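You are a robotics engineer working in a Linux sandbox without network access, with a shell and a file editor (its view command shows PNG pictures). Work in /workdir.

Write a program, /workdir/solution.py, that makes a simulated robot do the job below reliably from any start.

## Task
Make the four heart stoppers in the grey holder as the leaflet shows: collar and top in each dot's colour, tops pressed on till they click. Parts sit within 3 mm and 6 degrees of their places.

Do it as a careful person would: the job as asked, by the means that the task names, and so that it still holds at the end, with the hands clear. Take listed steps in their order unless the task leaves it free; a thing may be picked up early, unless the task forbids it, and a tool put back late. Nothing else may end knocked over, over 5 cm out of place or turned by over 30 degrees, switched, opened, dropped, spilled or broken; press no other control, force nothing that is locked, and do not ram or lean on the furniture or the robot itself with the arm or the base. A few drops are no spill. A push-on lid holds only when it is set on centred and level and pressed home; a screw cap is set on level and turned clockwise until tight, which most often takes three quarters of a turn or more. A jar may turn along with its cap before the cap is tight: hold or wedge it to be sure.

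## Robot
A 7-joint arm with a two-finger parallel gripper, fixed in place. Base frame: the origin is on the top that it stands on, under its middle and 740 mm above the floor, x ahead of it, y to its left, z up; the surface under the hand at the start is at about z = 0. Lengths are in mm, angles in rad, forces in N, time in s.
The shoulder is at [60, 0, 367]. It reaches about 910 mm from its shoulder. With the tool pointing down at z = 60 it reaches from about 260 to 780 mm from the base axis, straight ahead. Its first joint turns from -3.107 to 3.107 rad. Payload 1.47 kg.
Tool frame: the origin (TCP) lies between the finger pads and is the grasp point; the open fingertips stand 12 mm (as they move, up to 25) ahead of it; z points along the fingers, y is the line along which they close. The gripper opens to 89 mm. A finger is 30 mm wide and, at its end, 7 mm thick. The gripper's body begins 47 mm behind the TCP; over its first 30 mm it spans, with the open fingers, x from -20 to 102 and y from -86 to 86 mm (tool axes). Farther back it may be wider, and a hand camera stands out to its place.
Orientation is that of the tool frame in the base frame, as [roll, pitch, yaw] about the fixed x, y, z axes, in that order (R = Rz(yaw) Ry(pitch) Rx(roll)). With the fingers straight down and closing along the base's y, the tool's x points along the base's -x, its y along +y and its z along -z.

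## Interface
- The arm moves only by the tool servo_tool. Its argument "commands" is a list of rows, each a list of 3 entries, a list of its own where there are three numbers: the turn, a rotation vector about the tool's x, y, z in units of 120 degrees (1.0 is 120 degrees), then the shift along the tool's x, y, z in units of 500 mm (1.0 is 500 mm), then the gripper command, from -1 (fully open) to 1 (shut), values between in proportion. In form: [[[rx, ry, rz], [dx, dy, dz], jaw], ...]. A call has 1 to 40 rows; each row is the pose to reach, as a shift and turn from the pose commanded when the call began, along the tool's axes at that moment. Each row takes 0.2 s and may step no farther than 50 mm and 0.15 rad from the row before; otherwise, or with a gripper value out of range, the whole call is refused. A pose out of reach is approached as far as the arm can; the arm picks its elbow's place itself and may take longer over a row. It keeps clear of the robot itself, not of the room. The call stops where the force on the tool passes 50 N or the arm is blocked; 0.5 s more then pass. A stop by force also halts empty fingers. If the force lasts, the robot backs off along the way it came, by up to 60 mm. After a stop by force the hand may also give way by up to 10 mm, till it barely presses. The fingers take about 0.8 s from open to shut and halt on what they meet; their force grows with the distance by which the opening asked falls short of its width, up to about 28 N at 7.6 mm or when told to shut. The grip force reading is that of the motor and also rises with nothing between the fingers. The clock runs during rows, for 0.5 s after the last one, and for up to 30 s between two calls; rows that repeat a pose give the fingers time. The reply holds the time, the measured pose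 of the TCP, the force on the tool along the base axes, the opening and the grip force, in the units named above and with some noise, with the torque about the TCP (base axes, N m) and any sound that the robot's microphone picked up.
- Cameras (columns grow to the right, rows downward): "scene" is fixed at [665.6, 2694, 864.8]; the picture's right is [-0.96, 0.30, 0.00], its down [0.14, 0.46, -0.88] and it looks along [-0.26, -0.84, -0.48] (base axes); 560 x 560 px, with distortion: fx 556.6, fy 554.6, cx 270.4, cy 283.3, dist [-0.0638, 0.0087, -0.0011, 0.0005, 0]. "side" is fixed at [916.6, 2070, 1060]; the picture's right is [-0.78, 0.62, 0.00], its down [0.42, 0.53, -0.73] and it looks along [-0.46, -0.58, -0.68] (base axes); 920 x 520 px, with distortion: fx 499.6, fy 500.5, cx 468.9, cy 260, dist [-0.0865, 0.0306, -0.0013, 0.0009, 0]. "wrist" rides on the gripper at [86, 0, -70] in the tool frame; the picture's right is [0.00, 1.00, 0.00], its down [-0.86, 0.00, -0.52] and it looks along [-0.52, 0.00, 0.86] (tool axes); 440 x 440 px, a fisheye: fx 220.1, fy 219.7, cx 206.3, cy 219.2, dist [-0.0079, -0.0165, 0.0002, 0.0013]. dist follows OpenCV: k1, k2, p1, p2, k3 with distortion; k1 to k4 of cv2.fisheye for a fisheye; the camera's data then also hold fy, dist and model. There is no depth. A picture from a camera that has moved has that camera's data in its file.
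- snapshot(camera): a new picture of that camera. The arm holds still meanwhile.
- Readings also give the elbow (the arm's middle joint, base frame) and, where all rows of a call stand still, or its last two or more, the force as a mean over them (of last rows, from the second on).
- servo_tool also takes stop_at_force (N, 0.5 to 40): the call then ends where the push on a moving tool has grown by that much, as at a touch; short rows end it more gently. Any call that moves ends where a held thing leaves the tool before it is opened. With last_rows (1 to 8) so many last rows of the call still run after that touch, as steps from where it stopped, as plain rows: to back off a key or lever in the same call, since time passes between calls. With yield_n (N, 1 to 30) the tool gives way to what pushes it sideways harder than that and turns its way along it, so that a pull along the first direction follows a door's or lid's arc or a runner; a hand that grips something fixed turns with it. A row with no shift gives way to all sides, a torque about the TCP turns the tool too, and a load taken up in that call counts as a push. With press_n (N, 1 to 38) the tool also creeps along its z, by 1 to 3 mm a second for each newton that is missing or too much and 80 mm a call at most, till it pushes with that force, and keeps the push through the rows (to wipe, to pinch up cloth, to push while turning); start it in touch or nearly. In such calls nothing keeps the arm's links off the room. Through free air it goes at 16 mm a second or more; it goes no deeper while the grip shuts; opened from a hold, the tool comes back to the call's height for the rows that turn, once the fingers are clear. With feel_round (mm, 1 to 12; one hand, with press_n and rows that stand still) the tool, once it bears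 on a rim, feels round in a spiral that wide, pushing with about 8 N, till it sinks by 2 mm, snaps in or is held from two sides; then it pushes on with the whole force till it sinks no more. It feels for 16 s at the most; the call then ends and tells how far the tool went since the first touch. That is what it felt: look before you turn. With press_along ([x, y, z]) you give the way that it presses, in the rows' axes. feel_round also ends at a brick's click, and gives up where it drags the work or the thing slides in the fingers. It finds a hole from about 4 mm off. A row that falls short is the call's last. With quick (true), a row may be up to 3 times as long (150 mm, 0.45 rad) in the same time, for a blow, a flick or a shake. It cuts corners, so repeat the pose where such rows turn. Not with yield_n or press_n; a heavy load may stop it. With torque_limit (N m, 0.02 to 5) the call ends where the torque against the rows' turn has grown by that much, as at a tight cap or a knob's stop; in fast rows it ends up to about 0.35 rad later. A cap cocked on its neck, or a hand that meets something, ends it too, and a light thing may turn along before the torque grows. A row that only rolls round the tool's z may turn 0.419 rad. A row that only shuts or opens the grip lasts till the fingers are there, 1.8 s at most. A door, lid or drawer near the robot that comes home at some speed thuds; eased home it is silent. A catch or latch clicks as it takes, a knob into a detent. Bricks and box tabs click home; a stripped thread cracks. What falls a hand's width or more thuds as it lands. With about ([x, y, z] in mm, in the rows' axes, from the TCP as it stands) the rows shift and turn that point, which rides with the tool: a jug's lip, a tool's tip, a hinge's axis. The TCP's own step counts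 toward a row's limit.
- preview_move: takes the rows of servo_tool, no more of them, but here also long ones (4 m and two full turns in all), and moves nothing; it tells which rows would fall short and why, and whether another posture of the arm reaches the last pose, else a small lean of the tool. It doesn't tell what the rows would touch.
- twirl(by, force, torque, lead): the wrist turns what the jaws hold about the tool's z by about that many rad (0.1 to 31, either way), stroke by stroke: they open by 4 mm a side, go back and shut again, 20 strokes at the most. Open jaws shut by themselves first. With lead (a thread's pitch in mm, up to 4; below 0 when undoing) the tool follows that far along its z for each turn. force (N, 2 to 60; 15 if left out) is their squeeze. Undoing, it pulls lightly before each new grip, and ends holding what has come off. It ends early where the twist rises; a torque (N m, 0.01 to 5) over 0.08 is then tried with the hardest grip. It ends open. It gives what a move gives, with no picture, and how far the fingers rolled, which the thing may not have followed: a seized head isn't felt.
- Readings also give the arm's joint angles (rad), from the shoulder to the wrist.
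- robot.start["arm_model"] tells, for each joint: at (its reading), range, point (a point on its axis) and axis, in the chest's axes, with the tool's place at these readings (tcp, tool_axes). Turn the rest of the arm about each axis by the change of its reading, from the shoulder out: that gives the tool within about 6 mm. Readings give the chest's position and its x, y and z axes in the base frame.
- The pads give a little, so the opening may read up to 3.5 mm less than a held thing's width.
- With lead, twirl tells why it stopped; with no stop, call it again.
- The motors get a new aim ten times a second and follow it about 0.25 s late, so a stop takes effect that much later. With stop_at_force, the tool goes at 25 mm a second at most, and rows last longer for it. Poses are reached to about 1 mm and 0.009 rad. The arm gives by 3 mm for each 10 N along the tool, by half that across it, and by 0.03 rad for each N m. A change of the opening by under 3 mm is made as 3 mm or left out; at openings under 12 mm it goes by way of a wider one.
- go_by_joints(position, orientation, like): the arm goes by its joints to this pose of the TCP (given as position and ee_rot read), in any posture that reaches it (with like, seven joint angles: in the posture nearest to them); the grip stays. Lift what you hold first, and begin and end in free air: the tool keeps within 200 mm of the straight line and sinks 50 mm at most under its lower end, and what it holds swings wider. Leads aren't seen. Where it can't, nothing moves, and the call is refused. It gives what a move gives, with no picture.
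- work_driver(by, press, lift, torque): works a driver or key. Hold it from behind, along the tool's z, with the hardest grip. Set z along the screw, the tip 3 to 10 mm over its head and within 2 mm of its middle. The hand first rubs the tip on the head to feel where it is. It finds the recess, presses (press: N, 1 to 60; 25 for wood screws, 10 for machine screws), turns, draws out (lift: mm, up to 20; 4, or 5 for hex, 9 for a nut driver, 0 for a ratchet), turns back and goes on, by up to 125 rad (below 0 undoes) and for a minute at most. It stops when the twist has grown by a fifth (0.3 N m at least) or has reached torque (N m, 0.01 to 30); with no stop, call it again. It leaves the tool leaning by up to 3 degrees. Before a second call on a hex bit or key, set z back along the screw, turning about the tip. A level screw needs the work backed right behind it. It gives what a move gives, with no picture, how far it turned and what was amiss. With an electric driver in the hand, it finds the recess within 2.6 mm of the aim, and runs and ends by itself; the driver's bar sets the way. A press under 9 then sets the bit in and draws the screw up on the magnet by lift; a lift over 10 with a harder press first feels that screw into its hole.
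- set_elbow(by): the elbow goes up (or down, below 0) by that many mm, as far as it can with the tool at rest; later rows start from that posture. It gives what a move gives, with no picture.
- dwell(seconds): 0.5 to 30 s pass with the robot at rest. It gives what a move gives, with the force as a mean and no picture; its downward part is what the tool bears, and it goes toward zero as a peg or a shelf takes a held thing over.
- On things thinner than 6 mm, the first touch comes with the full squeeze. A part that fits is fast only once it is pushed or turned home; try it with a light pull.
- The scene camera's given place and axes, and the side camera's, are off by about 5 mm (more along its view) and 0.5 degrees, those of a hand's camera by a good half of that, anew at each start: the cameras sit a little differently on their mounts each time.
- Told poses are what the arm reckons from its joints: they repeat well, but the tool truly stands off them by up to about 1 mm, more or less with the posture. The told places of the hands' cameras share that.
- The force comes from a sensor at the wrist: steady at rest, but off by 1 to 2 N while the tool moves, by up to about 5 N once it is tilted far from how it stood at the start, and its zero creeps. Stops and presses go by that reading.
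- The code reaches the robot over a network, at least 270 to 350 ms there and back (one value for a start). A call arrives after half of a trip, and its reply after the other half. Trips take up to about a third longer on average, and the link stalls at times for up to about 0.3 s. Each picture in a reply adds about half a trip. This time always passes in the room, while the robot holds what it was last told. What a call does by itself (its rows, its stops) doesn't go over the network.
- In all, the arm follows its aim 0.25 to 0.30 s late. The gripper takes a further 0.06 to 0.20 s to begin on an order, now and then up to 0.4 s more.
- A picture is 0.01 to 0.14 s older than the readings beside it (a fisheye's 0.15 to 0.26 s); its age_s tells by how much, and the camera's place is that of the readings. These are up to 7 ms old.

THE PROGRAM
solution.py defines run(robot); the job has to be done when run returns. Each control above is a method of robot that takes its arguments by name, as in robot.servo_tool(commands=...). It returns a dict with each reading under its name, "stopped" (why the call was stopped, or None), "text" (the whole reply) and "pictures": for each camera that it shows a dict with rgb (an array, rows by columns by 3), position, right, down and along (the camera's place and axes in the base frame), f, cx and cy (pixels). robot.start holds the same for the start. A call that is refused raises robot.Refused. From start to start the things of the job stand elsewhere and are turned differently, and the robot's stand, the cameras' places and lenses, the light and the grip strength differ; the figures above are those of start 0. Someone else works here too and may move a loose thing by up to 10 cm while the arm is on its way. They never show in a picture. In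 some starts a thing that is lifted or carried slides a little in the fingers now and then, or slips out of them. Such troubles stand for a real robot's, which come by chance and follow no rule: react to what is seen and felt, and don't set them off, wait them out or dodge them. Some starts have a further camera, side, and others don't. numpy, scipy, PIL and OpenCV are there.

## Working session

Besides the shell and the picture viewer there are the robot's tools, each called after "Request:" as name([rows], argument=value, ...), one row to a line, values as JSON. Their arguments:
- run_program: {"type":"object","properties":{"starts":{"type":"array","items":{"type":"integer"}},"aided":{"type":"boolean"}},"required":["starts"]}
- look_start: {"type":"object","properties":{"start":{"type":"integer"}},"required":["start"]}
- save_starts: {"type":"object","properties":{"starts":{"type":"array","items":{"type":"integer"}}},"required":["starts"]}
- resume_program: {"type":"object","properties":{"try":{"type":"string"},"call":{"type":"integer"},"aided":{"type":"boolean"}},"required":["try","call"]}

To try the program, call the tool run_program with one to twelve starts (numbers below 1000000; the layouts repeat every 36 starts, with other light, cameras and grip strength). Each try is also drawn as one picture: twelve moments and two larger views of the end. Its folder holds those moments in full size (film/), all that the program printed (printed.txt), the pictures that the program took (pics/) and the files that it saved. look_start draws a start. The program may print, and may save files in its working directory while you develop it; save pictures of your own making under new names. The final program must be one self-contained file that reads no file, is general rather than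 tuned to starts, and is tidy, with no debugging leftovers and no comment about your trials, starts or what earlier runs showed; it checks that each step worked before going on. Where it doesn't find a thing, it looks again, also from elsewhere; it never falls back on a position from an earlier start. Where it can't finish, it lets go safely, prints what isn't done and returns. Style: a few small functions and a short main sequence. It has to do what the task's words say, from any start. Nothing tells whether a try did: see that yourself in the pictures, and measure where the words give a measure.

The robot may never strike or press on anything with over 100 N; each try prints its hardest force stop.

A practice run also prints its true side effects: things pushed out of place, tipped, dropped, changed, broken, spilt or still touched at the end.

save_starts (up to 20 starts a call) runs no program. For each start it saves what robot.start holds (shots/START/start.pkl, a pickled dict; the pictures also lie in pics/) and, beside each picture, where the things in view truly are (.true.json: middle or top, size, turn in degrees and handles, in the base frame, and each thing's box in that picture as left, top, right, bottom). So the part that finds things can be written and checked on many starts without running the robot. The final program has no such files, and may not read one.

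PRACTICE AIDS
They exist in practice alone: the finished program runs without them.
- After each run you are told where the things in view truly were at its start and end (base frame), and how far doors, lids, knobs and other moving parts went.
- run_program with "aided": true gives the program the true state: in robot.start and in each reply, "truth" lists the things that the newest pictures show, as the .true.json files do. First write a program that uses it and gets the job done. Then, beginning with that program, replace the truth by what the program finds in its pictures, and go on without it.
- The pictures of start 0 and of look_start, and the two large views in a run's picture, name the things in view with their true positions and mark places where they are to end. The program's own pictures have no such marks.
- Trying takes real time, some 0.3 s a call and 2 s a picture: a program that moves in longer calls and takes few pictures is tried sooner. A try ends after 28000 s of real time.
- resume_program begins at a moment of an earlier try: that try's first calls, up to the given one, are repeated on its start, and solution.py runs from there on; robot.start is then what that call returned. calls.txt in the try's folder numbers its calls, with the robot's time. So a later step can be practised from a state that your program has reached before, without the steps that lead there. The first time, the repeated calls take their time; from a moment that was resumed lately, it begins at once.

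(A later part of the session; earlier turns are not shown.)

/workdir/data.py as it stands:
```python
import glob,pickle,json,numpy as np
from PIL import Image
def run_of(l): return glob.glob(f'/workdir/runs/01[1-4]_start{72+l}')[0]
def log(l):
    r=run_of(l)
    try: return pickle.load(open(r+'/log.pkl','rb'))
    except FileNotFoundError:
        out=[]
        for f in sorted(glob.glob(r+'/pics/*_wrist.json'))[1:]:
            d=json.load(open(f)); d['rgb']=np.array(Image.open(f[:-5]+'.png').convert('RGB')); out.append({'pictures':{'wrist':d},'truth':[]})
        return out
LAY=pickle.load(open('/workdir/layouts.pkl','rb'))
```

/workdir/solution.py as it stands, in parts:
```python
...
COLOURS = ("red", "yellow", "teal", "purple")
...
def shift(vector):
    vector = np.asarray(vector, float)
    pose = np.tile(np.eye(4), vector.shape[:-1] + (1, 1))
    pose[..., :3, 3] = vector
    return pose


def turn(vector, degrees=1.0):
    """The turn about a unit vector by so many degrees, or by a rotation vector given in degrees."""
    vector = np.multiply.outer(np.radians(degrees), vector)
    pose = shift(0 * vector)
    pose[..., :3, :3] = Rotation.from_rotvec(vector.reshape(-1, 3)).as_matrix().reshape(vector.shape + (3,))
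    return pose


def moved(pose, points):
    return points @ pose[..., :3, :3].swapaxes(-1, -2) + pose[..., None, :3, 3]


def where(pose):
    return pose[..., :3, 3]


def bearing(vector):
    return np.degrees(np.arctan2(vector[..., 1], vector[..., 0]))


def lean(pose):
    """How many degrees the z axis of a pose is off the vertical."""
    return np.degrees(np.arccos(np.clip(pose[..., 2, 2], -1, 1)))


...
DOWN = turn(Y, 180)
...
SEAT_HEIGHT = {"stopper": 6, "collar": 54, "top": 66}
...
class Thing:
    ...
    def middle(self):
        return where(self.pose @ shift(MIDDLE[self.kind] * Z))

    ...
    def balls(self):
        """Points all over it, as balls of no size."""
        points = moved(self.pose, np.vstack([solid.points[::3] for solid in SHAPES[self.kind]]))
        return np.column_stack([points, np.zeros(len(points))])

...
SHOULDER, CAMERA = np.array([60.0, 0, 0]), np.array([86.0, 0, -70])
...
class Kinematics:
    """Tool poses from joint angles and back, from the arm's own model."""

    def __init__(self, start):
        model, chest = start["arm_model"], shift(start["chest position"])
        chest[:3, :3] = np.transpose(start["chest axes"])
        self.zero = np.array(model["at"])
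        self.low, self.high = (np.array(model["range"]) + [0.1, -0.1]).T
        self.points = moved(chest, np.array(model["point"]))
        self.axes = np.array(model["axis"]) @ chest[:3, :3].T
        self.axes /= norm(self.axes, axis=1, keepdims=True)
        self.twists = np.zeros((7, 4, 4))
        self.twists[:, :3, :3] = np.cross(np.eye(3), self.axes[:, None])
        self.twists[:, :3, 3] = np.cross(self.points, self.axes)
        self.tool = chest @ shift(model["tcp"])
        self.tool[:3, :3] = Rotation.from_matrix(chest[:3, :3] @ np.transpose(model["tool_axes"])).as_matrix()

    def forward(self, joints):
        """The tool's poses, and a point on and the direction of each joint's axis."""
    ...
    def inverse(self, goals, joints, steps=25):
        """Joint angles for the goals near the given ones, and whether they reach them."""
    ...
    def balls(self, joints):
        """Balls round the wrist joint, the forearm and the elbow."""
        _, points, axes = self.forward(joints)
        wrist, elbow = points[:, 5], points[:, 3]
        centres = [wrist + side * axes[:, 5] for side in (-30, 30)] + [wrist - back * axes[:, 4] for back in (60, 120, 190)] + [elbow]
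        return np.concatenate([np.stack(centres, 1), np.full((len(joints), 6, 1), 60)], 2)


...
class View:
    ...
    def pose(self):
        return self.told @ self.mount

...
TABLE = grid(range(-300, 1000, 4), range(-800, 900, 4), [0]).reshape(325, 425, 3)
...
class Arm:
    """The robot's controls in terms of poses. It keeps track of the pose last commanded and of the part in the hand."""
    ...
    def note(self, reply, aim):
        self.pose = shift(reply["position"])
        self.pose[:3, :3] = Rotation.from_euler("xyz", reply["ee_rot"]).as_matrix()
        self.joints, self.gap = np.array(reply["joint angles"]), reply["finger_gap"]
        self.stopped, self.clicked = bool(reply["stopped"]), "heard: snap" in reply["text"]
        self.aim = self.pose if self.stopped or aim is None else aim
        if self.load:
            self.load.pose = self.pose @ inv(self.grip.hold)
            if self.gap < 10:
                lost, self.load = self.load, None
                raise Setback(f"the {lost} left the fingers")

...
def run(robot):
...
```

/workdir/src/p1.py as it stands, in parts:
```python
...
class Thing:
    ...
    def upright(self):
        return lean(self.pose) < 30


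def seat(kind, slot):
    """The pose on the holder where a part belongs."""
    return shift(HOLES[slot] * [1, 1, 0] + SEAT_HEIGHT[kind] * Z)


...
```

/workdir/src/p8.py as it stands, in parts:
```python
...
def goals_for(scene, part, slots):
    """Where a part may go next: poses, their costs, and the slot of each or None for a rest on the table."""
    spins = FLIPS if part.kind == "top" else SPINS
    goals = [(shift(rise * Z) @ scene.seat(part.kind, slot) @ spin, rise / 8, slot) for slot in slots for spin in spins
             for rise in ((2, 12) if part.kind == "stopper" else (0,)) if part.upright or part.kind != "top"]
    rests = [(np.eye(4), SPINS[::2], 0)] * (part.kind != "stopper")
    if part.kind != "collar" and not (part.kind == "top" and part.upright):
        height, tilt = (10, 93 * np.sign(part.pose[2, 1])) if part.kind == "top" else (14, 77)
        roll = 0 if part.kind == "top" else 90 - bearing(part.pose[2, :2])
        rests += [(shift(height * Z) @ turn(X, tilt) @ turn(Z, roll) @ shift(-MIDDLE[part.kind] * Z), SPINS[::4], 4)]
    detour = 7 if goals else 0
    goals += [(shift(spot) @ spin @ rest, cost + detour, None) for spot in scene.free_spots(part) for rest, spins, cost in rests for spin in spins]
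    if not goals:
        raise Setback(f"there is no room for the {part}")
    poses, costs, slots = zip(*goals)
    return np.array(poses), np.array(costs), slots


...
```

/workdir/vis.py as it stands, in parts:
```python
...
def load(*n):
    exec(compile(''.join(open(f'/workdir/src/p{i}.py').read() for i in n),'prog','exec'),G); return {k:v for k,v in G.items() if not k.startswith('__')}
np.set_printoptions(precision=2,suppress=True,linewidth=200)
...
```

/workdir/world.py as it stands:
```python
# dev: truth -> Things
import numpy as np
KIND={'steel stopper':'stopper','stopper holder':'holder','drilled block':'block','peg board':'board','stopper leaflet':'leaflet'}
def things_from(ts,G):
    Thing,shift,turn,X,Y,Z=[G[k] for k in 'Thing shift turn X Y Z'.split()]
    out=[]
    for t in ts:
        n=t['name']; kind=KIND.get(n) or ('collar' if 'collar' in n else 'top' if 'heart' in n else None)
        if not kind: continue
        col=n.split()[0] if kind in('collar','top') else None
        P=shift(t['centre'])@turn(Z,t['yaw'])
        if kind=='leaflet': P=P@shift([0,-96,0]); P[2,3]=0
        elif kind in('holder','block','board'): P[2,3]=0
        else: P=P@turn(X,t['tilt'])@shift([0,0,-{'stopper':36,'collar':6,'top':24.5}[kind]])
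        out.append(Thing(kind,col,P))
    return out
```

Request:
run_program(starts=[12,14,15,16,17,18], aided=true)

```text
start 12: the program ran to its end; ended at 69 s after 40 calls; force stops 0; side effects: none; picture: runs/019_start12/film.png
truly, at the start (base frame, mm): stopper holder middle [382.0, 117.0, 20.0], turned -127.0 degrees; steel stopper middle [470.0, 443.0, 36.0], turned -8.0 degrees; red collar middle [464.0, 282.0, 6.0], turned 77.0 degrees; steel stopper middle [521.0, 230.0, 36.0], turned 6.0 degrees; yellow collar middle [408.0, 428.0, 6.0], turned -158.0 degrees; steel stopper middle [536.0, 334.0, 36.0], turned -45.0 degrees; teal collar middle [481.0, 67.0, 6.0], turned -101.0 degrees; steel stopper middle [325.0, 300.0, 36.0], turned -150.0 degrees; purple collar middle [310.0, 170.0, 6.0], turned -70.0 degrees; red heart top middle [211.0, -46.0, 26.0], turned -26.0 degrees; yellow heart top middle [427.0, -45.0, 10.0], turned 176.0 degrees; teal heart top middle [180.0, -192.0, 10.0], turned -140.0 degrees; purple heart top middle [320.0, -159.0, 10.0], turned 155.0 degrees; drilled block middle [607.0, 192.0, 19.0], turned -135.0 degrees
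truly, at the end (base frame, mm): stopper holder middle [382.0, 117.0, 20.0], turned -127.0 degrees; steel stopper middle [470.0, 443.0, 36.0], turned -8.0 degrees; red collar middle [464.0, 282.0, 6.0], turned 77.0 degrees; steel stopper middle [521.0, 230.0, 36.0], turned 6.0 degrees; yellow collar middle [408.0, 428.0, 6.0], turned -158.0 degrees; steel stopper middle [536.0, 334.0, 36.0], turned -45.0 degrees; teal collar middle [481.0, 67.0, 6.0], turned -101.0 degrees; steel stopper middle [325.0, 300.0, 36.0], turned -150.0 degrees; purple collar middle [310.0, 170.0, 6.0], turned -70.0 degrees; red heart top middle [211.0, -46.0, 26.0], turned -26.0 degrees; yellow heart top middle [427.0, -45.0, 10.0], turned 176.0 degrees; teal heart top middle [180.0, -192.0, 10.0], turned -140.0 degrees; purple heart top middle [320.0, -159.0, 10.0], turned 155.0 degrees
Traceback (most recent call last):
  File "solution.py", line 1326, in run
    try: _run(_Proxy(robot))
         ~~~~^^^^^^^^^^^^^^^
  File "solution.py", line 1243, in run
    if setbacks > 12 or work(scene):
                        ~~~~^^^^^^^
  File "solution.py", line 1216, in work
    advance(scene, lying if lying and kind != "stopper" else scene.loose(kind))
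    ~~~~~~~^^^^^^^^^^^^^^^^^^^^^^^^^^^^^^^^^^^^^^^^^^^^^^^^^^^^^^^^^^^^^^^^^^^^
  File "solution.py", line 1193, in advance
    grip = choose_grip(scene.arm, part, *goals_for(scene, part, slots_for(scene, part))[:2], scene.things)
                                         ~~~~~~~~~^^^^^^^^^^^^^^^^^^^^^^^^^^^^^^^^^^^^^
  File "solution.py", line 1020, in goals_for
    rests = [(np.eye(4), SPINS[::2], 0)] * (part.upright or part.kind != "stopper")
            ~~~~~~~~~~~~~~~~~~~~~~~~~~~~~^~~~~~~~~~~~~~~~~~~~~~~~~~~~~~~~~~~~~~~~~~
TypeError: can't multiply sequence by non-int of type 'numpy.bool'
real 189 wait 30 cpu 59 pics 18 clock 68.8 MB 321 leaflet still

start 14: the program ran to its end; ended at 66 s after 39 calls; force stops 0; side effects: none; picture: runs/019_start14/film.png
truly, at the start (base frame, mm): stopper holder middle [266.0, 272.0, 20.0], turned -93.0 degrees; steel stopper middle [381.0, 247.0, 36.0], turned -95.0 degrees; red collar middle [169.0, 266.0, 6.0], turned -172.0 degrees; steel stopper middle [206.0, 480.0, 36.0], turned -150.0 degrees; yellow collar middle [65.0, 369.0, 6.0], turned 84.0 degrees; steel stopper middle [104.0, 533.0, 36.0], turned -52.0 degrees; teal collar middle [28.0, 302.0, 6.0], turned 177.0 degrees; steel stopper middle [273.0, 607.0, 36.0], turned 20.0 degrees; purple collar middle [129.0, 468.0, 6.0], turned 107.0 degrees; red heart top middle [392.0, 0.0, 10.0], turned 0.0 degrees; yellow heart top middle [82.0, 251.0, 10.0], turned 1.0 degrees; teal heart top middle [243.0, -11.0, 26.0], turned -176.0 degrees; purple heart top middle [395.0, 163.0, 10.0], turned -115.0 degrees; drilled block middle [343.0, 465.0, 19.0], turned -90.0 degrees; tall poured block middle [177.0, 775.0, 21.0], turned 10.0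 degrees; medium poured block middle [274.0, 772.0, 16.0], turned -110.0 degrees
truly, at the end (base frame, mm): stopper holder middle [266.0, 272.0, 20.0], turned -93.0 degrees; steel stopper middle [381.0, 247.0, 36.0], turned -95.0 degrees; red collar middle [169.0, 266.0, 6.0], turned -172.0 degrees; steel stopper middle [206.0, 480.0, 36.0], turned -150.0 degrees; yellow collar middle [65.0, 369.0, 6.0], turned 84.0 degrees; steel stopper middle [104.0, 533.0, 36.0], turned -52.0 degrees; teal collar middle [28.0, 302.0, 6.0], turned 177.0 degrees; steel stopper middle [273.0, 607.0, 36.0], turned 20.0 degrees; purple collar middle [129.0, 468.0, 6.0], turned 107.0 degrees; red heart top middle [392.0, 0.0, 10.0], turned 0.0 degrees; yellow heart top middle [82.0, 251.0, 10.0], turned 1.0 degrees; teal heart top middle [243.0, -11.0, 26.0], turned -176.0 degrees; purple heart top middle [395.0, 163.0, 10.0], turned -115.0 degrees; tall poured block middle [177.0, 775.0, 21.0], turned 10.0 degrees; medium poured block middle [274.0, 772.0, 16.0], turned -110.0 degrees; medium poured block middle [186.0, 877.0, 16.0], turned 110.0 degrees
Traceback (most recent call last):
  File "solution.py", line 1326, in run
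    try: _run(_Proxy(robot))
         ~~~~^^^^^^^^^^^^^^^
  File "solution.py", line 1243, in run
    if setbacks > 12 or work(scene):
                        ~~~~^^^^^^^
  File "solution.py", line 1216, in work
    advance(scene, lying if lying and kind != "stopper" else scene.loose(kind))
    ~~~~~~~^^^^^^^^^^^^^^^^^^^^^^^^^^^^^^^^^^^^^^^^^^^^^^^^^^^^^^^^^^^^^^^^^^^^
  File "solution.py", line 1193, in advance
    grip = choose_grip(scene.arm, part, *goals_for(scene, part, slots_for(scene, part))[:2], scene.things)
                                         ~~~~~~~~~^^^^^^^^^^^^^^^^^^^^^^^^^^^^^^^^^^^^^
  File "solution.py", line 1020, in goals_for
    rests = [(np.eye(4), SPINS[::2], 0)] * (part.upright or part.kind != "stopper")
            ~~~~~~~~~~~~~~~~~~~~~~~~~~~~~^~~~~~~~~~~~~~~~~~~~~~~~~~~~~~~~~~~~~~~~~~
TypeError: can't multiply sequence by non-int of type 'numpy.bool'
real 192 wait 29 cpu 60 pics 17 clock 65.8 MB 318 leaflet still

start 15: the program ran to its end; ended at 71 s after 43 calls; force stops 0; side effects: none; picture: runs/019_start15/film.png
truly, at the start (base frame, mm): stopper holder middle [302.0, 338.0, 20.0], turned -92.0 degrees; steel stopper middle [530.0, 605.0, 36.0], turned -170.0 degrees; red collar middle [201.0, 452.0, 6.0], turned 137.0 degrees; steel stopper middle [384.0, 459.0, 36.0], turned -138.0 degrees; yellow collar middle [300.0, 540.0, 6.0], turned -123.0 degrees; steel stopper middle [367.0, 691.0, 36.0], turned -128.0 degrees; teal collar middle [275.0, 594.0, 6.0], turned 172.0 degrees; steel stopper middle [152.0, 527.0, 36.0], turned 110.0 degrees; purple collar middle [99.0, 471.0, 6.0], turned -117.0 degrees; red heart top middle [411.0, 236.0, 10.0], turned -147.0 degrees; yellow heart top middle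 [450.0, 91.0, 10.0], turned -107.0 degrees; teal heart top middle [224.0, 137.0, 26.0], turned -52.0 degrees; purple heart top middle [222.0, 367.0, 10.0], turned -172.0 degrees; stopper leaflet middle [582.0, 350.0, 133.0], turned -90.0 degrees; peg board middle [212.0, 101.0, 14.0], turned -110.0 degrees
truly, at the end (base frame, mm): stopper holder middle [302.0, 338.0, 20.0], turned -92.0 degrees; steel stopper middle [530.0, 605.0, 36.0], turned -170.0 degrees; red collar middle [201.0, 452.0, 6.0], turned 137.0 degrees; steel stopper middle [384.0, 459.0, 36.0], turned -138.0 degrees; yellow collar middle [300.0, 540.0, 6.0], turned -123.0 degrees; steel stopper middle [367.0, 691.0, 36.0], turned -128.0 degrees; teal collar middle [275.0, 594.0, 6.0], turned 172.0 degrees; steel stopper middle [152.0, 527.0, 36.0], turned 110.0 degrees; purple collar middle [99.0, 471.0, 6.0], turned -117.0 degrees; red heart top middle [411.0, 236.0, 10.0], turned -147.0 degrees; yellow heart top middle [450.0, 91.0, 10.0], turned -107.0 degrees; teal heart top middle [224.0, 137.0, 26.0], turned -52.0 degrees; purple heart top middle [222.0, 367.0, 10.0], turned -172.0 degrees; tall poured block middle [228.0, 875.0, 21.0], turned 10.0 degrees; drilled block middle [393.0, 565.0, 19.0], turned -90.0 degrees
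Traceback (most recent call last):
  File "solution.py", line 1326, in run
    try: _run(_Proxy(robot))
         ~~~~^^^^^^^^^^^^^^^
  File "solution.py", line 1243, in run
    if setbacks > 12 or work(scene):
                        ~~~~^^^^^^^
  File "solution.py", line 1216, in work
    advance(scene, lying if lying and kind != "stopper" else scene.loose(kind))
    ~~~~~~~^^^^^^^^^^^^^^^^^^^^^^^^^^^^^^^^^^^^^^^^^^^^^^^^^^^^^^^^^^^^^^^^^^^^
  File "solution.py", line 1193, in advance
    grip = choose_grip(scene.arm, part, *goals_for(scene, part, slots_for(scene, part))[:2], scene.things)
                                         ~~~~~~~~~^^^^^^^^^^^^^^^^^^^^^^^^^^^^^^^^^^^^^
  File "solution.py", line 1020, in goals_for
    rests = [(np.eye(4), SPINS[::2], 0)] * (part.upright or part.kind != "stopper")
            ~~~~~~~~~~~~~~~~~~~~~~~~~~~~~^~~~~~~~~~~~~~~~~~~~~~~~~~~~~~~~~~~~~~~~~~
TypeError: can't multiply sequence by non-int of type 'numpy.bool'
real 189 wait 30 cpu 59 pics 18 clock 70.0 MB 322 leaflet still

start 16: the program ran to its end; ended at 65 s after 38 calls; force stops 0; side effects: none; picture: runs/019_start16/film.png
truly, at the start (base frame, mm): stopper holder middle [304.0, 316.0, 20.0], turned -89.0 degrees; steel stopper middle [336.0, 665.0, 36.0], turned -47.0 degrees; red collar middle [202.0, 316.0, 6.0], turned -26.0 degrees; steel stopper middle [299.0, 495.0, 36.0], turned -126.0 degrees; yellow collar middle [436.0, 410.0, 6.0], turned 121.0 degrees; steel stopper middle [185.0, 537.0, 36.0], turned -135.0 degrees; teal collar middle [494.0, 610.0, 6.0], turned -54.0 degrees; steel stopper middle [398.0, 166.0, 36.0], turned 48.0 degrees; purple collar middle [256.0, 575.0, 6.0], turned 175.0 degrees; red heart top middle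 [275.0, 8.0, 23.0], turned 118.0 degrees; yellow heart top middle [184.0, 305.0, 19.0], turned -67.0 degrees; teal heart top middle [344.0, -5.0, 10.0], turned 60.0 degrees; purple heart top middle [323.0, 77.0, 16.0], turned -136.0 degrees; drilled block middle [393.0, 515.0, 19.0], turned -90.0 degrees; stopper leaflet middle [586.0, 319.0, 133.0], turned -90.0 degrees; peg board middle [219.0, 73.0, 14.0], turned -111.0 degrees
truly, at the end (base frame, mm): stopper holder middle [304.0, 316.0, 20.0], turned -89.0 degrees; steel stopper middle [336.0, 665.0, 36.0], turned -47.0 degrees; red collar middle [202.0, 316.0, 6.0], turned -26.0 degrees; steel stopper middle [299.0, 495.0, 36.0], turned -126.0 degrees; yellow collar middle [436.0, 410.0, 6.0], turned 121.0 degrees; steel stopper middle [185.0, 537.0, 36.0], turned -135.0 degrees; teal collar middle [494.0, 610.0, 6.0], turned -54.0 degrees; steel stopper middle [398.0, 166.0, 36.0], turned 48.0 degrees; purple collar middle [256.0, 575.0, 6.0], turned 175.0 degrees; red heart top middle [275.0, 8.0, 23.0], turned 118.0 degrees; yellow heart top middle [184.0, 305.0, 19.0], turned -67.0 degrees; teal heart top middle [344.0, -5.0, 10.0], turned 60.0 degrees; purple heart top middle [323.0, 77.0, 16.0], turned -136.0 degrees; tall poured block middle [227.0, 825.0, 21.0], turned 10.0 degrees; medium poured block middle [324.0, 822.0, 16.0], turned -110.0 degrees; drilled block middle [393.0, 515.0, 19.0], turned -90.0 degrees
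Traceback (most recent call last):
  File "solution.py", line 1326, in run
    try: _run(_Proxy(robot))
         ~~~~^^^^^^^^^^^^^^^
  File "solution.py", line 1243, in run
    if setbacks > 12 or work(scene):
                        ~~~~^^^^^^^
  File "solution.py", line 1216, in work
    advance(scene, lying if lying and kind != "stopper" else scene.loose(kind))
    ~~~~~~~^^^^^^^^^^^^^^^^^^^^^^^^^^^^^^^^^^^^^^^^^^^^^^^^^^^^^^^^^^^^^^^^^^^^
  File "solution.py", line 1193, in advance
    grip = choose_grip(scene.arm, part, *goals_for(scene, part, slots_for(scene, part))[:2], scene.things)
                                         ~~~~~~~~~^^^^^^^^^^^^^^^^^^^^^^^^^^^^^^^^^^^^^
  File "solution.py", line 1020, in goals_for
    rests = [(np.eye(4), SPINS[::2], 0)] * (part.upright or part.kind != "stopper")
            ~~~~~~~~~~~~~~~~~~~~~~~~~~~~~^~~~~~~~~~~~~~~~~~~~~~~~~~~~~~~~~~~~~~~~~~
TypeError: can't multiply sequence by non-int of type 'numpy.bool'
real 195 wait 29 cpu 62 pics 17 clock 64.5 MB 308 leaflet still

start 17: the program ran to its end; ended at 129 s after 63 calls; force stops 0; side effects: none; picture: runs/019_start17/film.png
truly, at the start (base frame, mm): stopper holder middle [403.0, 128.0, 20.0], turned -153.0 degrees; steel stopper middle [224.0, 290.0, 36.0], turned 97.0 degrees; steel stopper middle [429.0, 346.0, 36.0], turned 64.0 degrees; yellow collar middle [713.0, 410.0, 6.0], turned -35.0 degrees; steel stopper middle [657.0, 320.0, 36.0], turned 78.0 degrees; teal collar middle [373.0, 489.0, 6.0], turned 130.0 degrees; steel stopper middle [500.0, 438.0, 36.0], turned -8.0 degrees; purple collar middle [349.0, 337.0, 6.0], turned -152.0 degrees; red heart top middle [331.0, 244.0, 18.0], turned -162.0 degrees; yellow heart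 top middle [172.0, -123.0, 10.0], turned -11.0 degrees; teal heart top middle [262.0, -162.0, 10.0], turned 179.0 degrees; purple heart top middle [321.0, -116.0, 10.0], turned -178.0 degrees
truly, at the end (base frame, mm): stopper holder middle [403.0, 128.0, 20.0], turned -153.0 degrees; steel stopper middle [224.0, 290.0, 36.0], turned 97.0 degrees; red collar middle [340.0, 223.0, 6.0], turned -79.0 degrees; steel stopper middle [429.0, 346.0, 36.0], turned 64.0 degrees; yellow collar middle [713.0, 410.0, 6.0], turned -35.0 degrees; steel stopper middle [657.0, 320.0, 36.0], turned 78.0 degrees; teal collar middle [373.0, 489.0, 6.0], turned 130.0 degrees; steel stopper middle [500.0, 438.0, 36.0], turned -8.0 degrees; purple collar middle [349.0, 337.0, 6.0], turned -152.0 degrees; red heart top middle [331.0, 244.0, 18.0], turned -162.0 degrees; yellow heart top middle [172.0, -123.0, 10.0], turned -11.0 degrees; teal heart top middle [262.0, -162.0, 10.0], turned 179.0 degrees; purple heart top middle [321.0, -116.0, 10.0], turned -178.0 degrees; drilled block middle [607.0, 263.0, 19.0], turned -135.0 degrees; medium poured block middle [775.0, 529.0, 16.0], turned -155.0 degrees; tall poured block middle [709.0, 599.0, 21.0], turned -35.0 degrees
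Traceback (most recent call last):
  File "solution.py", line 1326, in run
    try: _run(_Proxy(robot))
         ~~~~^^^^^^^^^^^^^^^
  File "solution.py", line 1243, in run
    if setbacks > 12 or work(scene):
                        ~~~~^^^^^^^
  File "solution.py", line 1216, in work
    advance(scene, lying if lying and kind != "stopper" else scene.loose(kind))
    ~~~~~~~^^^^^^^^^^^^^^^^^^^^^^^^^^^^^^^^^^^^^^^^^^^^^^^^^^^^^^^^^^^^^^^^^^^^
  File "solution.py", line 1193, in advance
    grip = choose_grip(scene.arm, part, *goals_for(scene, part, slots_for(scene, part))[:2], scene.things)
                                         ~~~~~~~~~^^^^^^^^^^^^^^^^^^^^^^^^^^^^^^^^^^^^^
  File "solution.py", line 1020, in goals_for
    rests = [(np.eye(4), SPINS[::2], 0)] * (part.upright or part.kind != "stopper")
            ~~~~~~~~~~~~~~~~~~~~~~~~~~~~~^~~~~~~~~~~~~~~~~~~~~~~~~~~~~~~~~~~~~~~~~~
TypeError: can't multiply sequence by non-int of type 'numpy.bool'
real 232 wait 49 cpu 89 pics 30 clock 128.7 MB 445 leaflet still

start 18: the program ran to its end; ended at 68 s after 42 calls; force stops 0; side effects: none; picture: runs/019_start18/film.png
truly, at the start (base frame, mm): stopper holder middle [433.0, -32.0, 20.0], turned -134.0 degrees; steel stopper middle [578.0, 206.0, 36.0], turned -43.0 degrees; red collar middle [517.0, 121.0, 6.0], turned 5.0 degrees; steel stopper middle [744.0, 151.0, 36.0], turned -147.0 degrees; yellow collar middle [365.0, 42.0, 6.0], turned -139.0 degrees; steel stopper middle [314.0, 64.0, 36.0], turned 112.0 degrees; teal collar middle [819.0, 47.0, 6.0], turned -161.0 degrees; steel stopper middle [623.0, -16.0, 36.0], turned 65.0 degrees; purple collar middle [401.0, 85.0, 6.0], turned 121.0 degrees; red heart top middle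 [410.0, -219.0, 10.0], turned -69.0 degrees; yellow heart top middle [192.0, -251.0, 21.0], turned -32.0 degrees; teal heart top middle [512.0, -57.0, 10.0], turned -141.0 degrees; purple heart top middle [266.0, 77.0, 10.0], turned 56.0 degrees; drilled block middle [642.0, 86.0, 19.0], turned -135.0 degrees; stopper leaflet middle [623.0, -199.0, 133.0], turned -135.0 degrees; peg board middle [209.0, -154.0, 14.0], turned -140.0 degrees
truly, at the end (base frame, mm): stopper holder middle [433.0, -32.0, 20.0], turned -134.0 degrees; steel stopper middle [578.0, 206.0, 36.0], turned -43.0 degrees; red collar middle [517.0, 121.0, 6.0], turned 5.0 degrees; steel stopper middle [744.0, 151.0, 36.0], turned -147.0 degrees; yellow collar middle [365.0, 42.0, 6.0], turned -139.0 degrees; steel stopper middle [314.0, 64.0, 36.0], turned 112.0 degrees; teal collar middle [819.0, 47.0, 6.0], turned -161.0 degrees; steel stopper middle [623.0, -16.0, 36.0], turned 65.0 degrees; purple collar middle [401.0, 85.0, 6.0], turned 121.0 degrees; red heart top middle [410.0, -219.0, 10.0], turned -69.0 degrees; yellow heart top middle [192.0, -251.0, 21.0], turned -32.0 degrees; teal heart top middle [512.0, -57.0, 10.0], turned -141.0 degrees; purple heart top middle [266.0, 77.0, 10.0], turned 56.0 degrees; tall poured block middle [744.0, 423.0, 21.0], turned -35.0 degrees
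Traceback (most recent call last):
  File "solution.py", line 1326, in run
    try: _run(_Proxy(robot))
         ~~~~^^^^^^^^^^^^^^^
  File "solution.py", line 1243, in run
    if setbacks > 12 or work(scene):
                        ~~~~^^^^^^^
  File "solution.py", line 1216, in work
    advance(scene, lying if lying and kind != "stopper" else scene.loose(kind))
    ~~~~~~~^^^^^^^^^^^^^^^^^^^^^^^^^^^^^^^^^^^^^^^^^^^^^^^^^^^^^^^^^^^^^^^^^^^^
  File "solution.py", line 1193, in advance
    grip = choose_grip(scene.arm, part, *goals_for(scene, part, slots_for(scene, part))[:2], scene.things)
                                         ~~~~~~~~~^^^^^^^^^^^^^^^^^^^^^^^^^^^^^^^^^^^^^
  File "solution.py", line 1020, in goals_for
    rests = [(np.eye(4), SPINS[::2], 0)] * (part.upright or part.kind != "stopper")
            ~~~~~~~~~~~~~~~~~~~~~~~~~~~~~^~~~~~~~~~~~~~~~~~~~~~~~~~~~~~~~~~~~~~~~~~
TypeError: can't multiply sequence by non-int of type 'numpy.bool'
real 197 wait 30 cpu 61 pics 18 clock 67.6 MB 319 leaflet still
```

```bash
cd /workdir; sort -k2 -n v/mon.txt | tail -2; sed -i 's/return lean(self.pose) < 30/return bool(lean(self.pose) < 30)/' src/p1.py; cat tplan.py; python - <<'E'
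from data import *
print(type(LAY), len(LAY)); print(LAY[6] if isinstance(LAY[6],list) else list(LAY[6].keys()))
E
```

```text
17:49:34 2020 25 6.28
17:49:14 2023 25 6.30
import pickle,sys,time,numpy as np
from data import LAY
from world import things_from
G={}
exec(''.join(open(f'src/p{i}.py').read() for i in (1,2,3)),G); globals().update({k:v for k,v in G.items() if not k.startswith('__')})
start=pickle.load(open('shots/0/start.pkl','rb'))
class FakeArm: model=Kinematics(start); joints=np.array([0.5,0,0,2.2,0,.8,0])
arm=FakeArm()
def spots(things):
    P=grid(range(-100,700,40),range(-600,600,40),[0]); r=norm(P-SHOULDER,axis=1); P=P[(r>300)&(r<600)]
    H=[t for t in things if t.kind=='holder'][0]
    gap=clearance(np.c_[P+5*Z,0*P[:,0]][:,None],things,120); P=P[gap>75]
    d=norm(P-H.middle,axis=1); return P[np.argsort(d)[:8]]
def show(tag,part,g,goals,gc,things):
    if g is None: print('   ',tag,'NONE',part.middle.round()); return None
    c,k,q=choose_goal(arm,g.hold,g.width,goals,gc,[t for t in things if t is not part])
    if g.cost>(6.5 if 'stand' in tag else 4) or '-v' in sys.argv: print('   ',tag,part.middle.round(),f'cost {g.cost:.1f} place {c:.1f} w{g.width}/{g.opening} tilt {lean(part.pose@g.hold@DOWN):.0f}/{lean(goals[k]@g.hold@DOWN):.0f}',g.joints.round(1),q.round(1))
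    return k
for l in map(int,[a for a in sys.argv[1:] if a!='-v'] or range(36)):
    t0=time.time(); ts=list(LAY[l])
    if l==0: ts.append(dict(name='stopper leaflet',centre=[799,56,133],yaw=-134,tilt=0))
    if l in(8,31): ts.append(dict(name='stopper leaflet',centre=[450,682 if l==31 else 582,133],yaw=0,tilt=0))
    things=things_from(ts,G)+[Thing('stand',None,np.eye(4))]; H=[t for t in things if t.kind=='holder'][0]
    B=([t for t in things if t.kind=='block']+[H])[0]
    print('layout',l)
    for t in things:
        if t.kind=='stopper' and not t.upright:
            c=where(t.pose@shift(36*Z)); t.pose=shift(c)@turn(Z,bearing(c-B.middle))@turn(Y,77)@shift(-36*Z)
    def seat(kind,i): return H.pose@shift(HOLES[i]*[1,1,0]+SEAT_HEIGHT[kind]*Z)
    free=[0,1,2,3]
    for p in [t for t in things if t.kind=='stopper']:
        goals=np.vstack([shift(12*Z)@seat('stopper',i)@SPINS for i in free]); gc=np.zeros(len(goals))
        k=show('stopper',p,choose_grip(arm,p,goals,gc,things),goals,gc,things)
        p.pose=seat('stopper',free.pop(0 if k is None else k//24))
    for p in [t for t in things if t.kind=='top']:
        S=spots(things); goals=(shift(S)[:,None]@SPINS[::2]).reshape(-1,4,4); gc=np.zeros(len(goals))
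        g2=goals[::3]@shift(10*Z)@turn(X,93*(np.sign(p.pose[2,1]) or 1))@shift(-24.5*Z); n=len(goals)
        allg=np.vstack([goals,g2]); gc=np.r_[gc,np.full(len(g2),4)]
        k=show('stand '+p.colour,p,choose_grip(arm,p,allg,gc,things),allg,gc,things)
        if k and k>=n: print('      relay',p.colour); k=0
        p.pose=goals[k or 0]
    for kind in('collar','top'):
        for i,c in enumerate(COLOURS):
            p=[t for t in things if t.kind==kind and t.colour==c][0]
            goals=seat(kind,i)@(SPINS if kind=='collar' else FLIPS); gc=np.zeros(len(goals))
            show(kind+' '+c,p,choose_grip(arm,p,goals,gc,things),goals,gc,things); p.pose=goals[0]
    print('   time',round(time.time()-t0))
<class 'dict'> 36
[{'name': 'stopper holder', 'centre': [418.0, 14.0, 20.0], 'size': [252.0, 74.0, 40.0], 'yaw': 30.0, 'tilt': 0, 'foot_top_z': [0.0, 40.0]}, {'name': 'steel stopper', 'centre': [512.0, 206.0, 36.0], 'size': [26.0, 26.0, 72.0], 'yaw': -34.0, 'tilt': 0, 'foot_top_z': [0.0, 72.0]}, {'name': 'red collar', 'centre': [268.0, 102.0, 6.0], 'size': [30.0, 30.0, 12.0], 'yaw': -153.0, 'tilt': 0, 'foot_top_z': [0.0, 12.0]}, {'name': 'steel stopper', 'centre': [656.0, 194.0, 36.0], 'size': [26.0, 26.0, 72.0], 'yaw': -179.0, 'tilt': 0, 'foot_top_z': [0.0, 72.0]}, {'name': 'yellow collar', 'centre': [386.0, 292.0, 6.0], 'size': [30.0, 30.0, 12.0], 'yaw': 107.0, 'tilt': 0, 'foot_top_z': [0.0, 12.0]}, {'name': 'steel stopper', 'centre': [558.0, 339.0, 36.0], 'size': [26.0, 26.0, 72.0], 'yaw': 161.0, 'tilt': 0, 'foot_top_z': [0.0, 72.0]}, {'name': 'teal collar', 'centre': [365.0, 181.0, 6.0], 'size': [30.0, 30.0, 12.0], 'yaw': 110.0, 'tilt': 0, 'foot_top_z': [0.0, 12.0]}, {'name': 'steel stopper', 'centre': [276.0, 225.0, 36.0], 'size': [26.0, 26.0, 72.0], 'yaw': -141.0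, 'tilt': 0, 'foot_top_z': [0.0, 72.0]}, {'name': 'purple collar', 'centre': [472.0, 292.0, 6.0], 'size': [30.0, 30.0, 12.0], 'yaw': 56.0, 'tilt': 0, 'foot_top_z': [0.0, 12.0]}, {'name': 'red heart top', 'centre': [286.0, -151.0, 20.0], 'size': [48.0, 22.0, 49.0], 'yaw': 45.0, 'tilt': 120, 'foot_top_z': [-2.0, 42.0]}, {'name': 'yellow heart top', 'centre': [287.0, 129.0, 15.0], 'size': [48.0, 22.0, 49.0], 'yaw': -86.0, 'tilt': 80, 'foot_top_z': [-7.0, 37.0]}, {'name': 'teal heart top', 'centre': [163.0, -90.0, 41.0], 'size': [48.0, 22.0, 49.0], 'yaw': -123.0, 'tilt': 0, 'foot_top_z': [16.0, 65.0]}, {'name': 'purple heart top', 'centre': [182.0, -234.0, 10.0], 'size': [48.0, 22.0, 49.0], 'yaw': -50.0, 'tilt': 93, 'foot_top_z': [-2.0, 23.0]}, {'name': 'poured panel', 'centre': [-209.0, -513.0, 52.0], 'size': [75.0, 4.0, 88.0], 'yaw': -135.0, 'tilt': 3, 'foot_top_z': [8.0, 96.0]}, {'name': 'peg board', 'centre': [223.0, -97.0, 14.0], 'size': [128.0, 140.0, 27.0], 'yaw': -138.0, 'tilt': 0, 'foot_top_z': [0.0, 27.0]}, {'name': 'stopper leaflet', 'centre': [599.0, -138.0, 133.0], 'size': [420.0, 193.0, 265.0], 'yaw': -132.0, 'tilt': 0, 'foot_top_z': [0.0, 265.0]}, {'name': 'drilled block', 'centre': [607.0, 122.0, 19.0], 'size': [100.0, 108.0, 38.0], 'yaw': -135.0, 'tilt': 0, 'foot_top_z': [0.0, 38.0]}, {'name': 'medium poured block', 'centre': [775.0, 388.0, 16.0], 'size': [35.0, 57.0, 31.0], 'yaw': -155.0, 'tilt': 0, 'foot_top_z': [0.0, 31.0]}, {'name': 'tall poured block', 'centre': [709.0, 458.0, 21.0], 'size': [35.0, 95.0, 42.0], 'yaw': -35.0, 'tilt': 0, 'foot_top_z': [0.0, 42.0]}]
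```

```bash
cd /workdir; cat > mock.py <<'E'
# offline flow test: mock.py [-e] layouts   (-e injects slips and moves); no vision, crude contacts
import pickle,sys,time,traceback,numpy as np
from data import LAY
from world import things_from
src=''.join(open(f'/workdir/src/p{i}.py').read() for i in range(1,9)); exec(compile(src,'solution.py','exec'))
np.set_printoptions(precision=1,suppress=True,linewidth=200)
EV='-e' in sys.argv; VERB='-v' in sys.argv
def world(l):
    ts=list(LAY[l])
    if l==0: ts.append(dict(name='stopper leaflet',centre=[799,56,133],yaw=-134,tilt=0))
    if l in(8,31): ts.append(dict(name='stopper leaflet',centre=[450,682 if l==31 else 582,133],yaw=0,tilt=0))
    th=things_from(ts,globals()); H=[t for t in th if t.kind=='holder'][0]; B=([t for t in th if t.kind=='block']+[H])[0]
    for t in th:
        if t.kind=='stopper' and not t.upright:
            c=where(t.pose@shift(36*Z)); t.pose=shift(c)@turn(Z,bearing(c-B.middle))@turn(Y,77)@shift(-36*Z)
    return th,H
class Robot:
    class Refused(Exception): pass
    def __init__(s,l):
        s.start=pickle.load(open(f'/workdir/shots/{l}/start.pkl','rb')); s.K=Kinematics(s.start); s.q=np.array(s.start['joint angles']); s.T=s.K.forward(s.q[None])[0][0]
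        s.th,s.H=world(l); s.gap=89; s.held=None; s.rng=np.random.default_rng(l); s.n=0; s.picks=0; s.down=set()
    def reply(s,stopped=None,text=''):
        s.n+=1
        if s.held: s.held.pose=s.T@s.rel
        return {'position':where(s.T),'ee_rot':Rotation.from_matrix(s.T[:3,:3]).as_euler('xyz'),'joint angles':s.q,'finger_gap':s.gap,'stopped':stopped,'text':text}
    def floor(s,p):
        for k in range(4):
            z=s.H.pose@seat(p.kind,k)
            if norm((where(z)-where(p.pose))[:2])<2: return z[2,3]-p.pose[2,3]
        return -p.balls[:,2].min()
    def go_by_joints(s,position,orientation,like):
        s.T=shift(position); s.T[:3,:3]=Rotation.from_euler('xyz',orientation).as_matrix(); s.q=np.array(like)
        if EV and s.held and s.rng.random()<0.05:
            p=s.held; s.held=None; s.gap=0; c=s.took.copy(); p.pose=shift([*s.rng.uniform(-9,9,2),0])@c; print('   slip',p); return s.reply('left')
        if EV and s.rng.random()<0.01:
            p=s.rng.choice([t for t in s.th if t is not s.held and t.kind in('holder','stopper','collar') and t.pose[2,3]<1]); d=shift([*s.rng.uniform(-15,15,2),0]); print('   moved',p)
            for t in s.th:
                if t is p or p is s.H and t is not s.held and abs(moved(inv(p.pose),t.middle[None])[0]/[130,30,1e3]).max()<1 and t.kind in SEAT_HEIGHT and t.pose[2,3]>3: t.new=d@t.pose
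            for t in s.th: t.pose=t.__dict__.pop('new',t.pose)
        return s.reply()
    def servo_tool(s,commands,stop_at_force=None):
        assert 1<=len(commands)<=40; T0=s.T; last=np.eye(4); stop=None; text=''
        for r,d,j in commands:
            step=shift(np.array(d)*500)@turn(np.array(r)*120); assert norm(where(step)-where(last))<=50 and -1<=j<=1; last=step; was=s.T; s.T=T0@step
            want=(1-j)*44.5
            if s.held:
                s.held.pose=s.T@s.rel; f=s.floor(s.held)
                if want>s.gap+3: s.held.pose=shift(f*Z)@s.held.pose; s.held=None
                elif f>0.2 and s.T[2,3]<was[2,3]:
                    s.T=shift(f*Z)@s.T; stop='touch'; text='heard: snap' if stop_at_force>20 and s.rng.random()<.7 else ''; break
            elif want<s.gap:
                tip=where(s.T@shift(15*Z)); p=min([t for t in s.th if t.kind in SEAT_HEIGHT],key=lambda t:norm(t.middle-tip))
                if norm(p.middle-tip)<25 and want==0:
                    y=moved(inv(s.T),p.balls[:,:3])[:,1]; s.gap=18 if p.kind=='top' and np.ptp(y)<30 else np.ptp(y); s.held=p; s.rel=inv(s.T)@p.pose; s.took=p.pose; s.picks+=1
            elif s.gap==0 and stop_at_force and stop_at_force>30 and s.T[2,3]<139: s.T=was; stop='touch'; break
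            if not s.held: s.gap=want
        q,ok=s.K.inverse(s.T[None],s.q[None]); s.q=q[0]
        if not ok[0]: print('   UNREACHABLE',where(s.T))
        return s.reply(stop,text)
class V:
    def __init__(s,a): s.pose=a.pose@shift(CAMERA)
Arm.look=lambda a:V(a)
def fit(g,views,things,span,axes=None):
    t=min([t for t in R.th if t.kind==g.kind and t.colour==g.colour],key=lambda t:norm(t.middle-g.middle))
    return replace(g,pose=t.pose,sureness=1,shown=500) if norm(t.middle-g.middle)<max(span[:3])+4 else replace(g,sureness=0,shown=500)
def finder(g,views,things,allowed):
    return [replace(g,pose=t.pose,sureness=1) for t in R.th if t.kind==g.kind and t.colour==g.colour and not any(o.kind==t.kind and norm(o.middle-t.middle)<5 for o in things)]
for k in FINDERS: FINDERS[k]=finder
find_tops=finder; telling=lambda v,t,c:v[-c:]; calibrate=lambda *a:0; dot_colours=lambda *a:COLOURS
def map_table(s):
    P=TABLE[::8,::8].reshape(-1,3); L=s.loose('leaflet')[0]; loc=moved(inv(L.pose),P)
    s.spots=P[(abs(norm(P-SHOULDER,axis=1)-455)<165)&(loc[:,1]>-520)&(abs(loc[:,0])<520)]
Scene.map_table=map_table
_pick=pick
def pick(s,p,g):
    if VERB or g.cost>9: print('   pick',p,p.middle,f'cost {g.cost:.1f} w{g.width}/{g.opening} tilt {lean(p.pose@g.hold@DOWN):.0f}',flush=True)
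    _pick(s,p,g)
for l in [int(a) for a in sys.argv[1:] if a[0]!='-']:
    R=Robot(l); t0=time.time(); print('layout',l,flush=True)
    try: run(R)
    except Exception: traceback.print_exc(limit=-3)
    print('   picks',R.picks,'calls',R.n,'t',round(time.time()-t0),flush=True)
E
export OMP_NUM_THREADS=1 OPENBLAS_NUM_THREADS=1; python mock.py -v 12 > v/a.txt 2>&1 & python mock.py -e 15 >v/b.txt 2>&1; wait; cat v/a.txt v/b.txt
```

```text
layout 12
   pick stopper [470. 443.  41.] cost 1.3 w26/44 tilt 0
   pick stopper [521. 230.  41.] cost 1.4 w26/44 tilt 0
   pick stopper [536. 334.  41.] cost 1.5 w26/44 tilt 0
   pick stopper [325. 300.  41.] cost 2.1 w26/44 tilt 0
   pick red top [211. -46.  26.] cost 7.2 w49/67 tilt 3
   pick red top [532.  384.   10.2] cost 3.9 w48/66 tilt 33
   pick yellow top [427. -45.  10.] cost 4.2 w48/66 tilt 23
   pick teal top [ 180. -192.   10.] cost 6.1 w48/66 tilt 17
   pick teal top [ 276.  -288.    10.2] cost 4.8 w49/67 tilt 3
   pick teal top [ 308.  -352.    10.2] cost 4.4 w48/66 tilt 33
   pick purple top [ 320. -159.   10.] cost 4.7 w48/66 tilt 33
   pick red collar [464. 282.   6.] cost 0.9 w30/48 tilt 0
   pick yellow collar [408. 428.   6.] cost 0.7 w30/48 tilt 0
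   pick teal collar [481.  67.   6.] cost 0.9 w30/48 tilt 0
   pick purple collar [310. 170.   6.] cost 1.9 w30/48 tilt 10
   pick teal top [ 276.  -288.    24.5] cost 0.8 w18/36 tilt 0
   pick purple top [340.  352.   24.5] cost 1.2 w18/36 tilt 0
   pick yellow top [244.  384.   24.5] cost 0.5 w18/36 tilt 0
   pick red top [532.  384.   24.5] cost 0.4 w18/36 tilt 0
All four heart stoppers are made.
   picks 19 calls 319 t 112
layout 15
   slip teal top
Setback: the teal top left the fingers
   moved yellow collar
Setback: the yellow collar is no longer where it was
   moved purple collar
Setback: the purple collar is no longer where it was
All four heart stoppers are made.
   picks 47 calls 717 t 351
```

```bash
cd /workdir; sed -i 's/SPINS\[::4\], 4)\]/SPINS[::4], 8)]/' src/p8.py; export OMP_NUM_THREADS=1 OPENBLAS_NUM_THREADS=1; python -m cProfile -o v/prof mock.py 12 > v/a.txt 2>&1 & python mock.py -v 15 >v/b.txt 2>&1; wait; cat v/a.txt v/b.txt; python -c "
import pstats; pstats.Stats('v/prof').sort_stats('cumtime').print_stats(22)" | tail -26 | cut -c1-120
```

```text
layout 12
   pick red top [211. -46.  26.] cost 11.2 w49/67 tilt 3
   pick teal top [ 180. -192.   10.] cost 10.1 w48/66 tilt 17
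All four heart stoppers are made.
   picks 18 calls 302 t 123
layout 15
   pick stopper [530. 605.  41.] cost 6.0 w26/44 tilt 30
   pick stopper [384. 459.  41.] cost 1.3 w26/44 tilt 0
   pick stopper [367. 691.  41.] cost 2.5 w26/44 tilt 10
   pick stopper [152. 527.  41.] cost 1.4 w26/44 tilt 0
   pick teal top [224. 137.  26.] cost 11.4 w48/66 tilt 17
   pick teal top [ 84.  352.   10.2] cost 8.8 w49/67 tilt 3
   pick teal top [148.  576.   10.2] cost 3.9 w48/66 tilt 33
   pick red top [411. 236.  10.] cost 5.8 w48/66 tilt 13
   pick yellow top [450.  91.  10.] cost 4.5 w48/66 tilt 33
   pick purple top [222. 367.  10.] cost 8.7 w49/67 tilt 3
   pick purple top [148.  384.   10.2] cost 4.0 w48/66 tilt 33
   pick red collar [201. 452.   6.] cost 0.8 w30/48 tilt 0
   pick yellow collar [300. 540.   6.] cost 0.9 w30/48 tilt 0
   pick teal collar [275. 594.   6.] cost 0.8 w30/48 tilt 0
   pick purple collar [ 99. 471.   6.] cost 0.8 w30/48 tilt 0
   pick yellow top [500.   32.   24.5] cost 0.6 w18/36 tilt 0
   pick teal top [ 84.  608.   24.5] cost 0.4 w18/36 tilt 0
   pick red top [ 20.  384.   24.5] cost 0.5 w18/36 tilt 0
   pick purple top [180.  544.   24.5] cost 0.5 w18/36 tilt 0
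All four heart stoppers are made.
   picks 19 calls 306 t 115

   ncalls  tottime  percall  cumtime  percall filename:lineno(function)
    540/1    0.005    0.000  123.644  123.644 {built-in method builtins.exec}
        1    0.000    0.000  123.644  123.644 mock.py:1(<module>)
        1    0.000    0.000  122.610  122.610 solution.py:1239(run)
       20    0.000    0.000  122.603    6.130 solution.py:1205(work)
       18    0.004    0.000  121.925    6.774 solution.py:1188(advance)
      687    0.224    0.000  101.259    0.147 solution.py:319(rate)
       18    0.029    0.002   97.684    5.427 solution.py:351(choose_grip)
     7334   43.121    0.006   88.470    0.012 solution.py:158(clearance)
      630    0.018    0.000   79.525    0.126 solution.py:376(choose_goal)
  1027346   35.803    0.000   35.803    0.000 {method 'reduce' of 'numpy.ufunc' objects}
   424982    0.242    0.000   34.039    0.000 {method 'all' of 'numpy.ndarray' objects}
      737    0.078    0.000   31.419    0.043 solution.py:302(postures)
     1661    7.118    0.004   28.109    0.017 solution.py:231(inverse)
       18    0.001    0.000   16.655    0.925 solution.py:1167(carry)
       72    0.013    0.000   16.163    0.224 solution.py:812(travel)
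       72    0.015    0.000   16.099    0.224 solution.py:798(route)
     2129    0.048    0.000   15.533    0.007 solution.py:780(gaps)
     2084    0.061    0.000   14.487    0.007 solution.py:785(passes)
    37760   12.224    0.000   14.272    0.000 solution.py:214(forward)
       20    0.007    0.000    7.328    0.366 solution.py:792(detours)
   127195    6.128    0.000    6.185    0.000 solution.py:41(moved)
```

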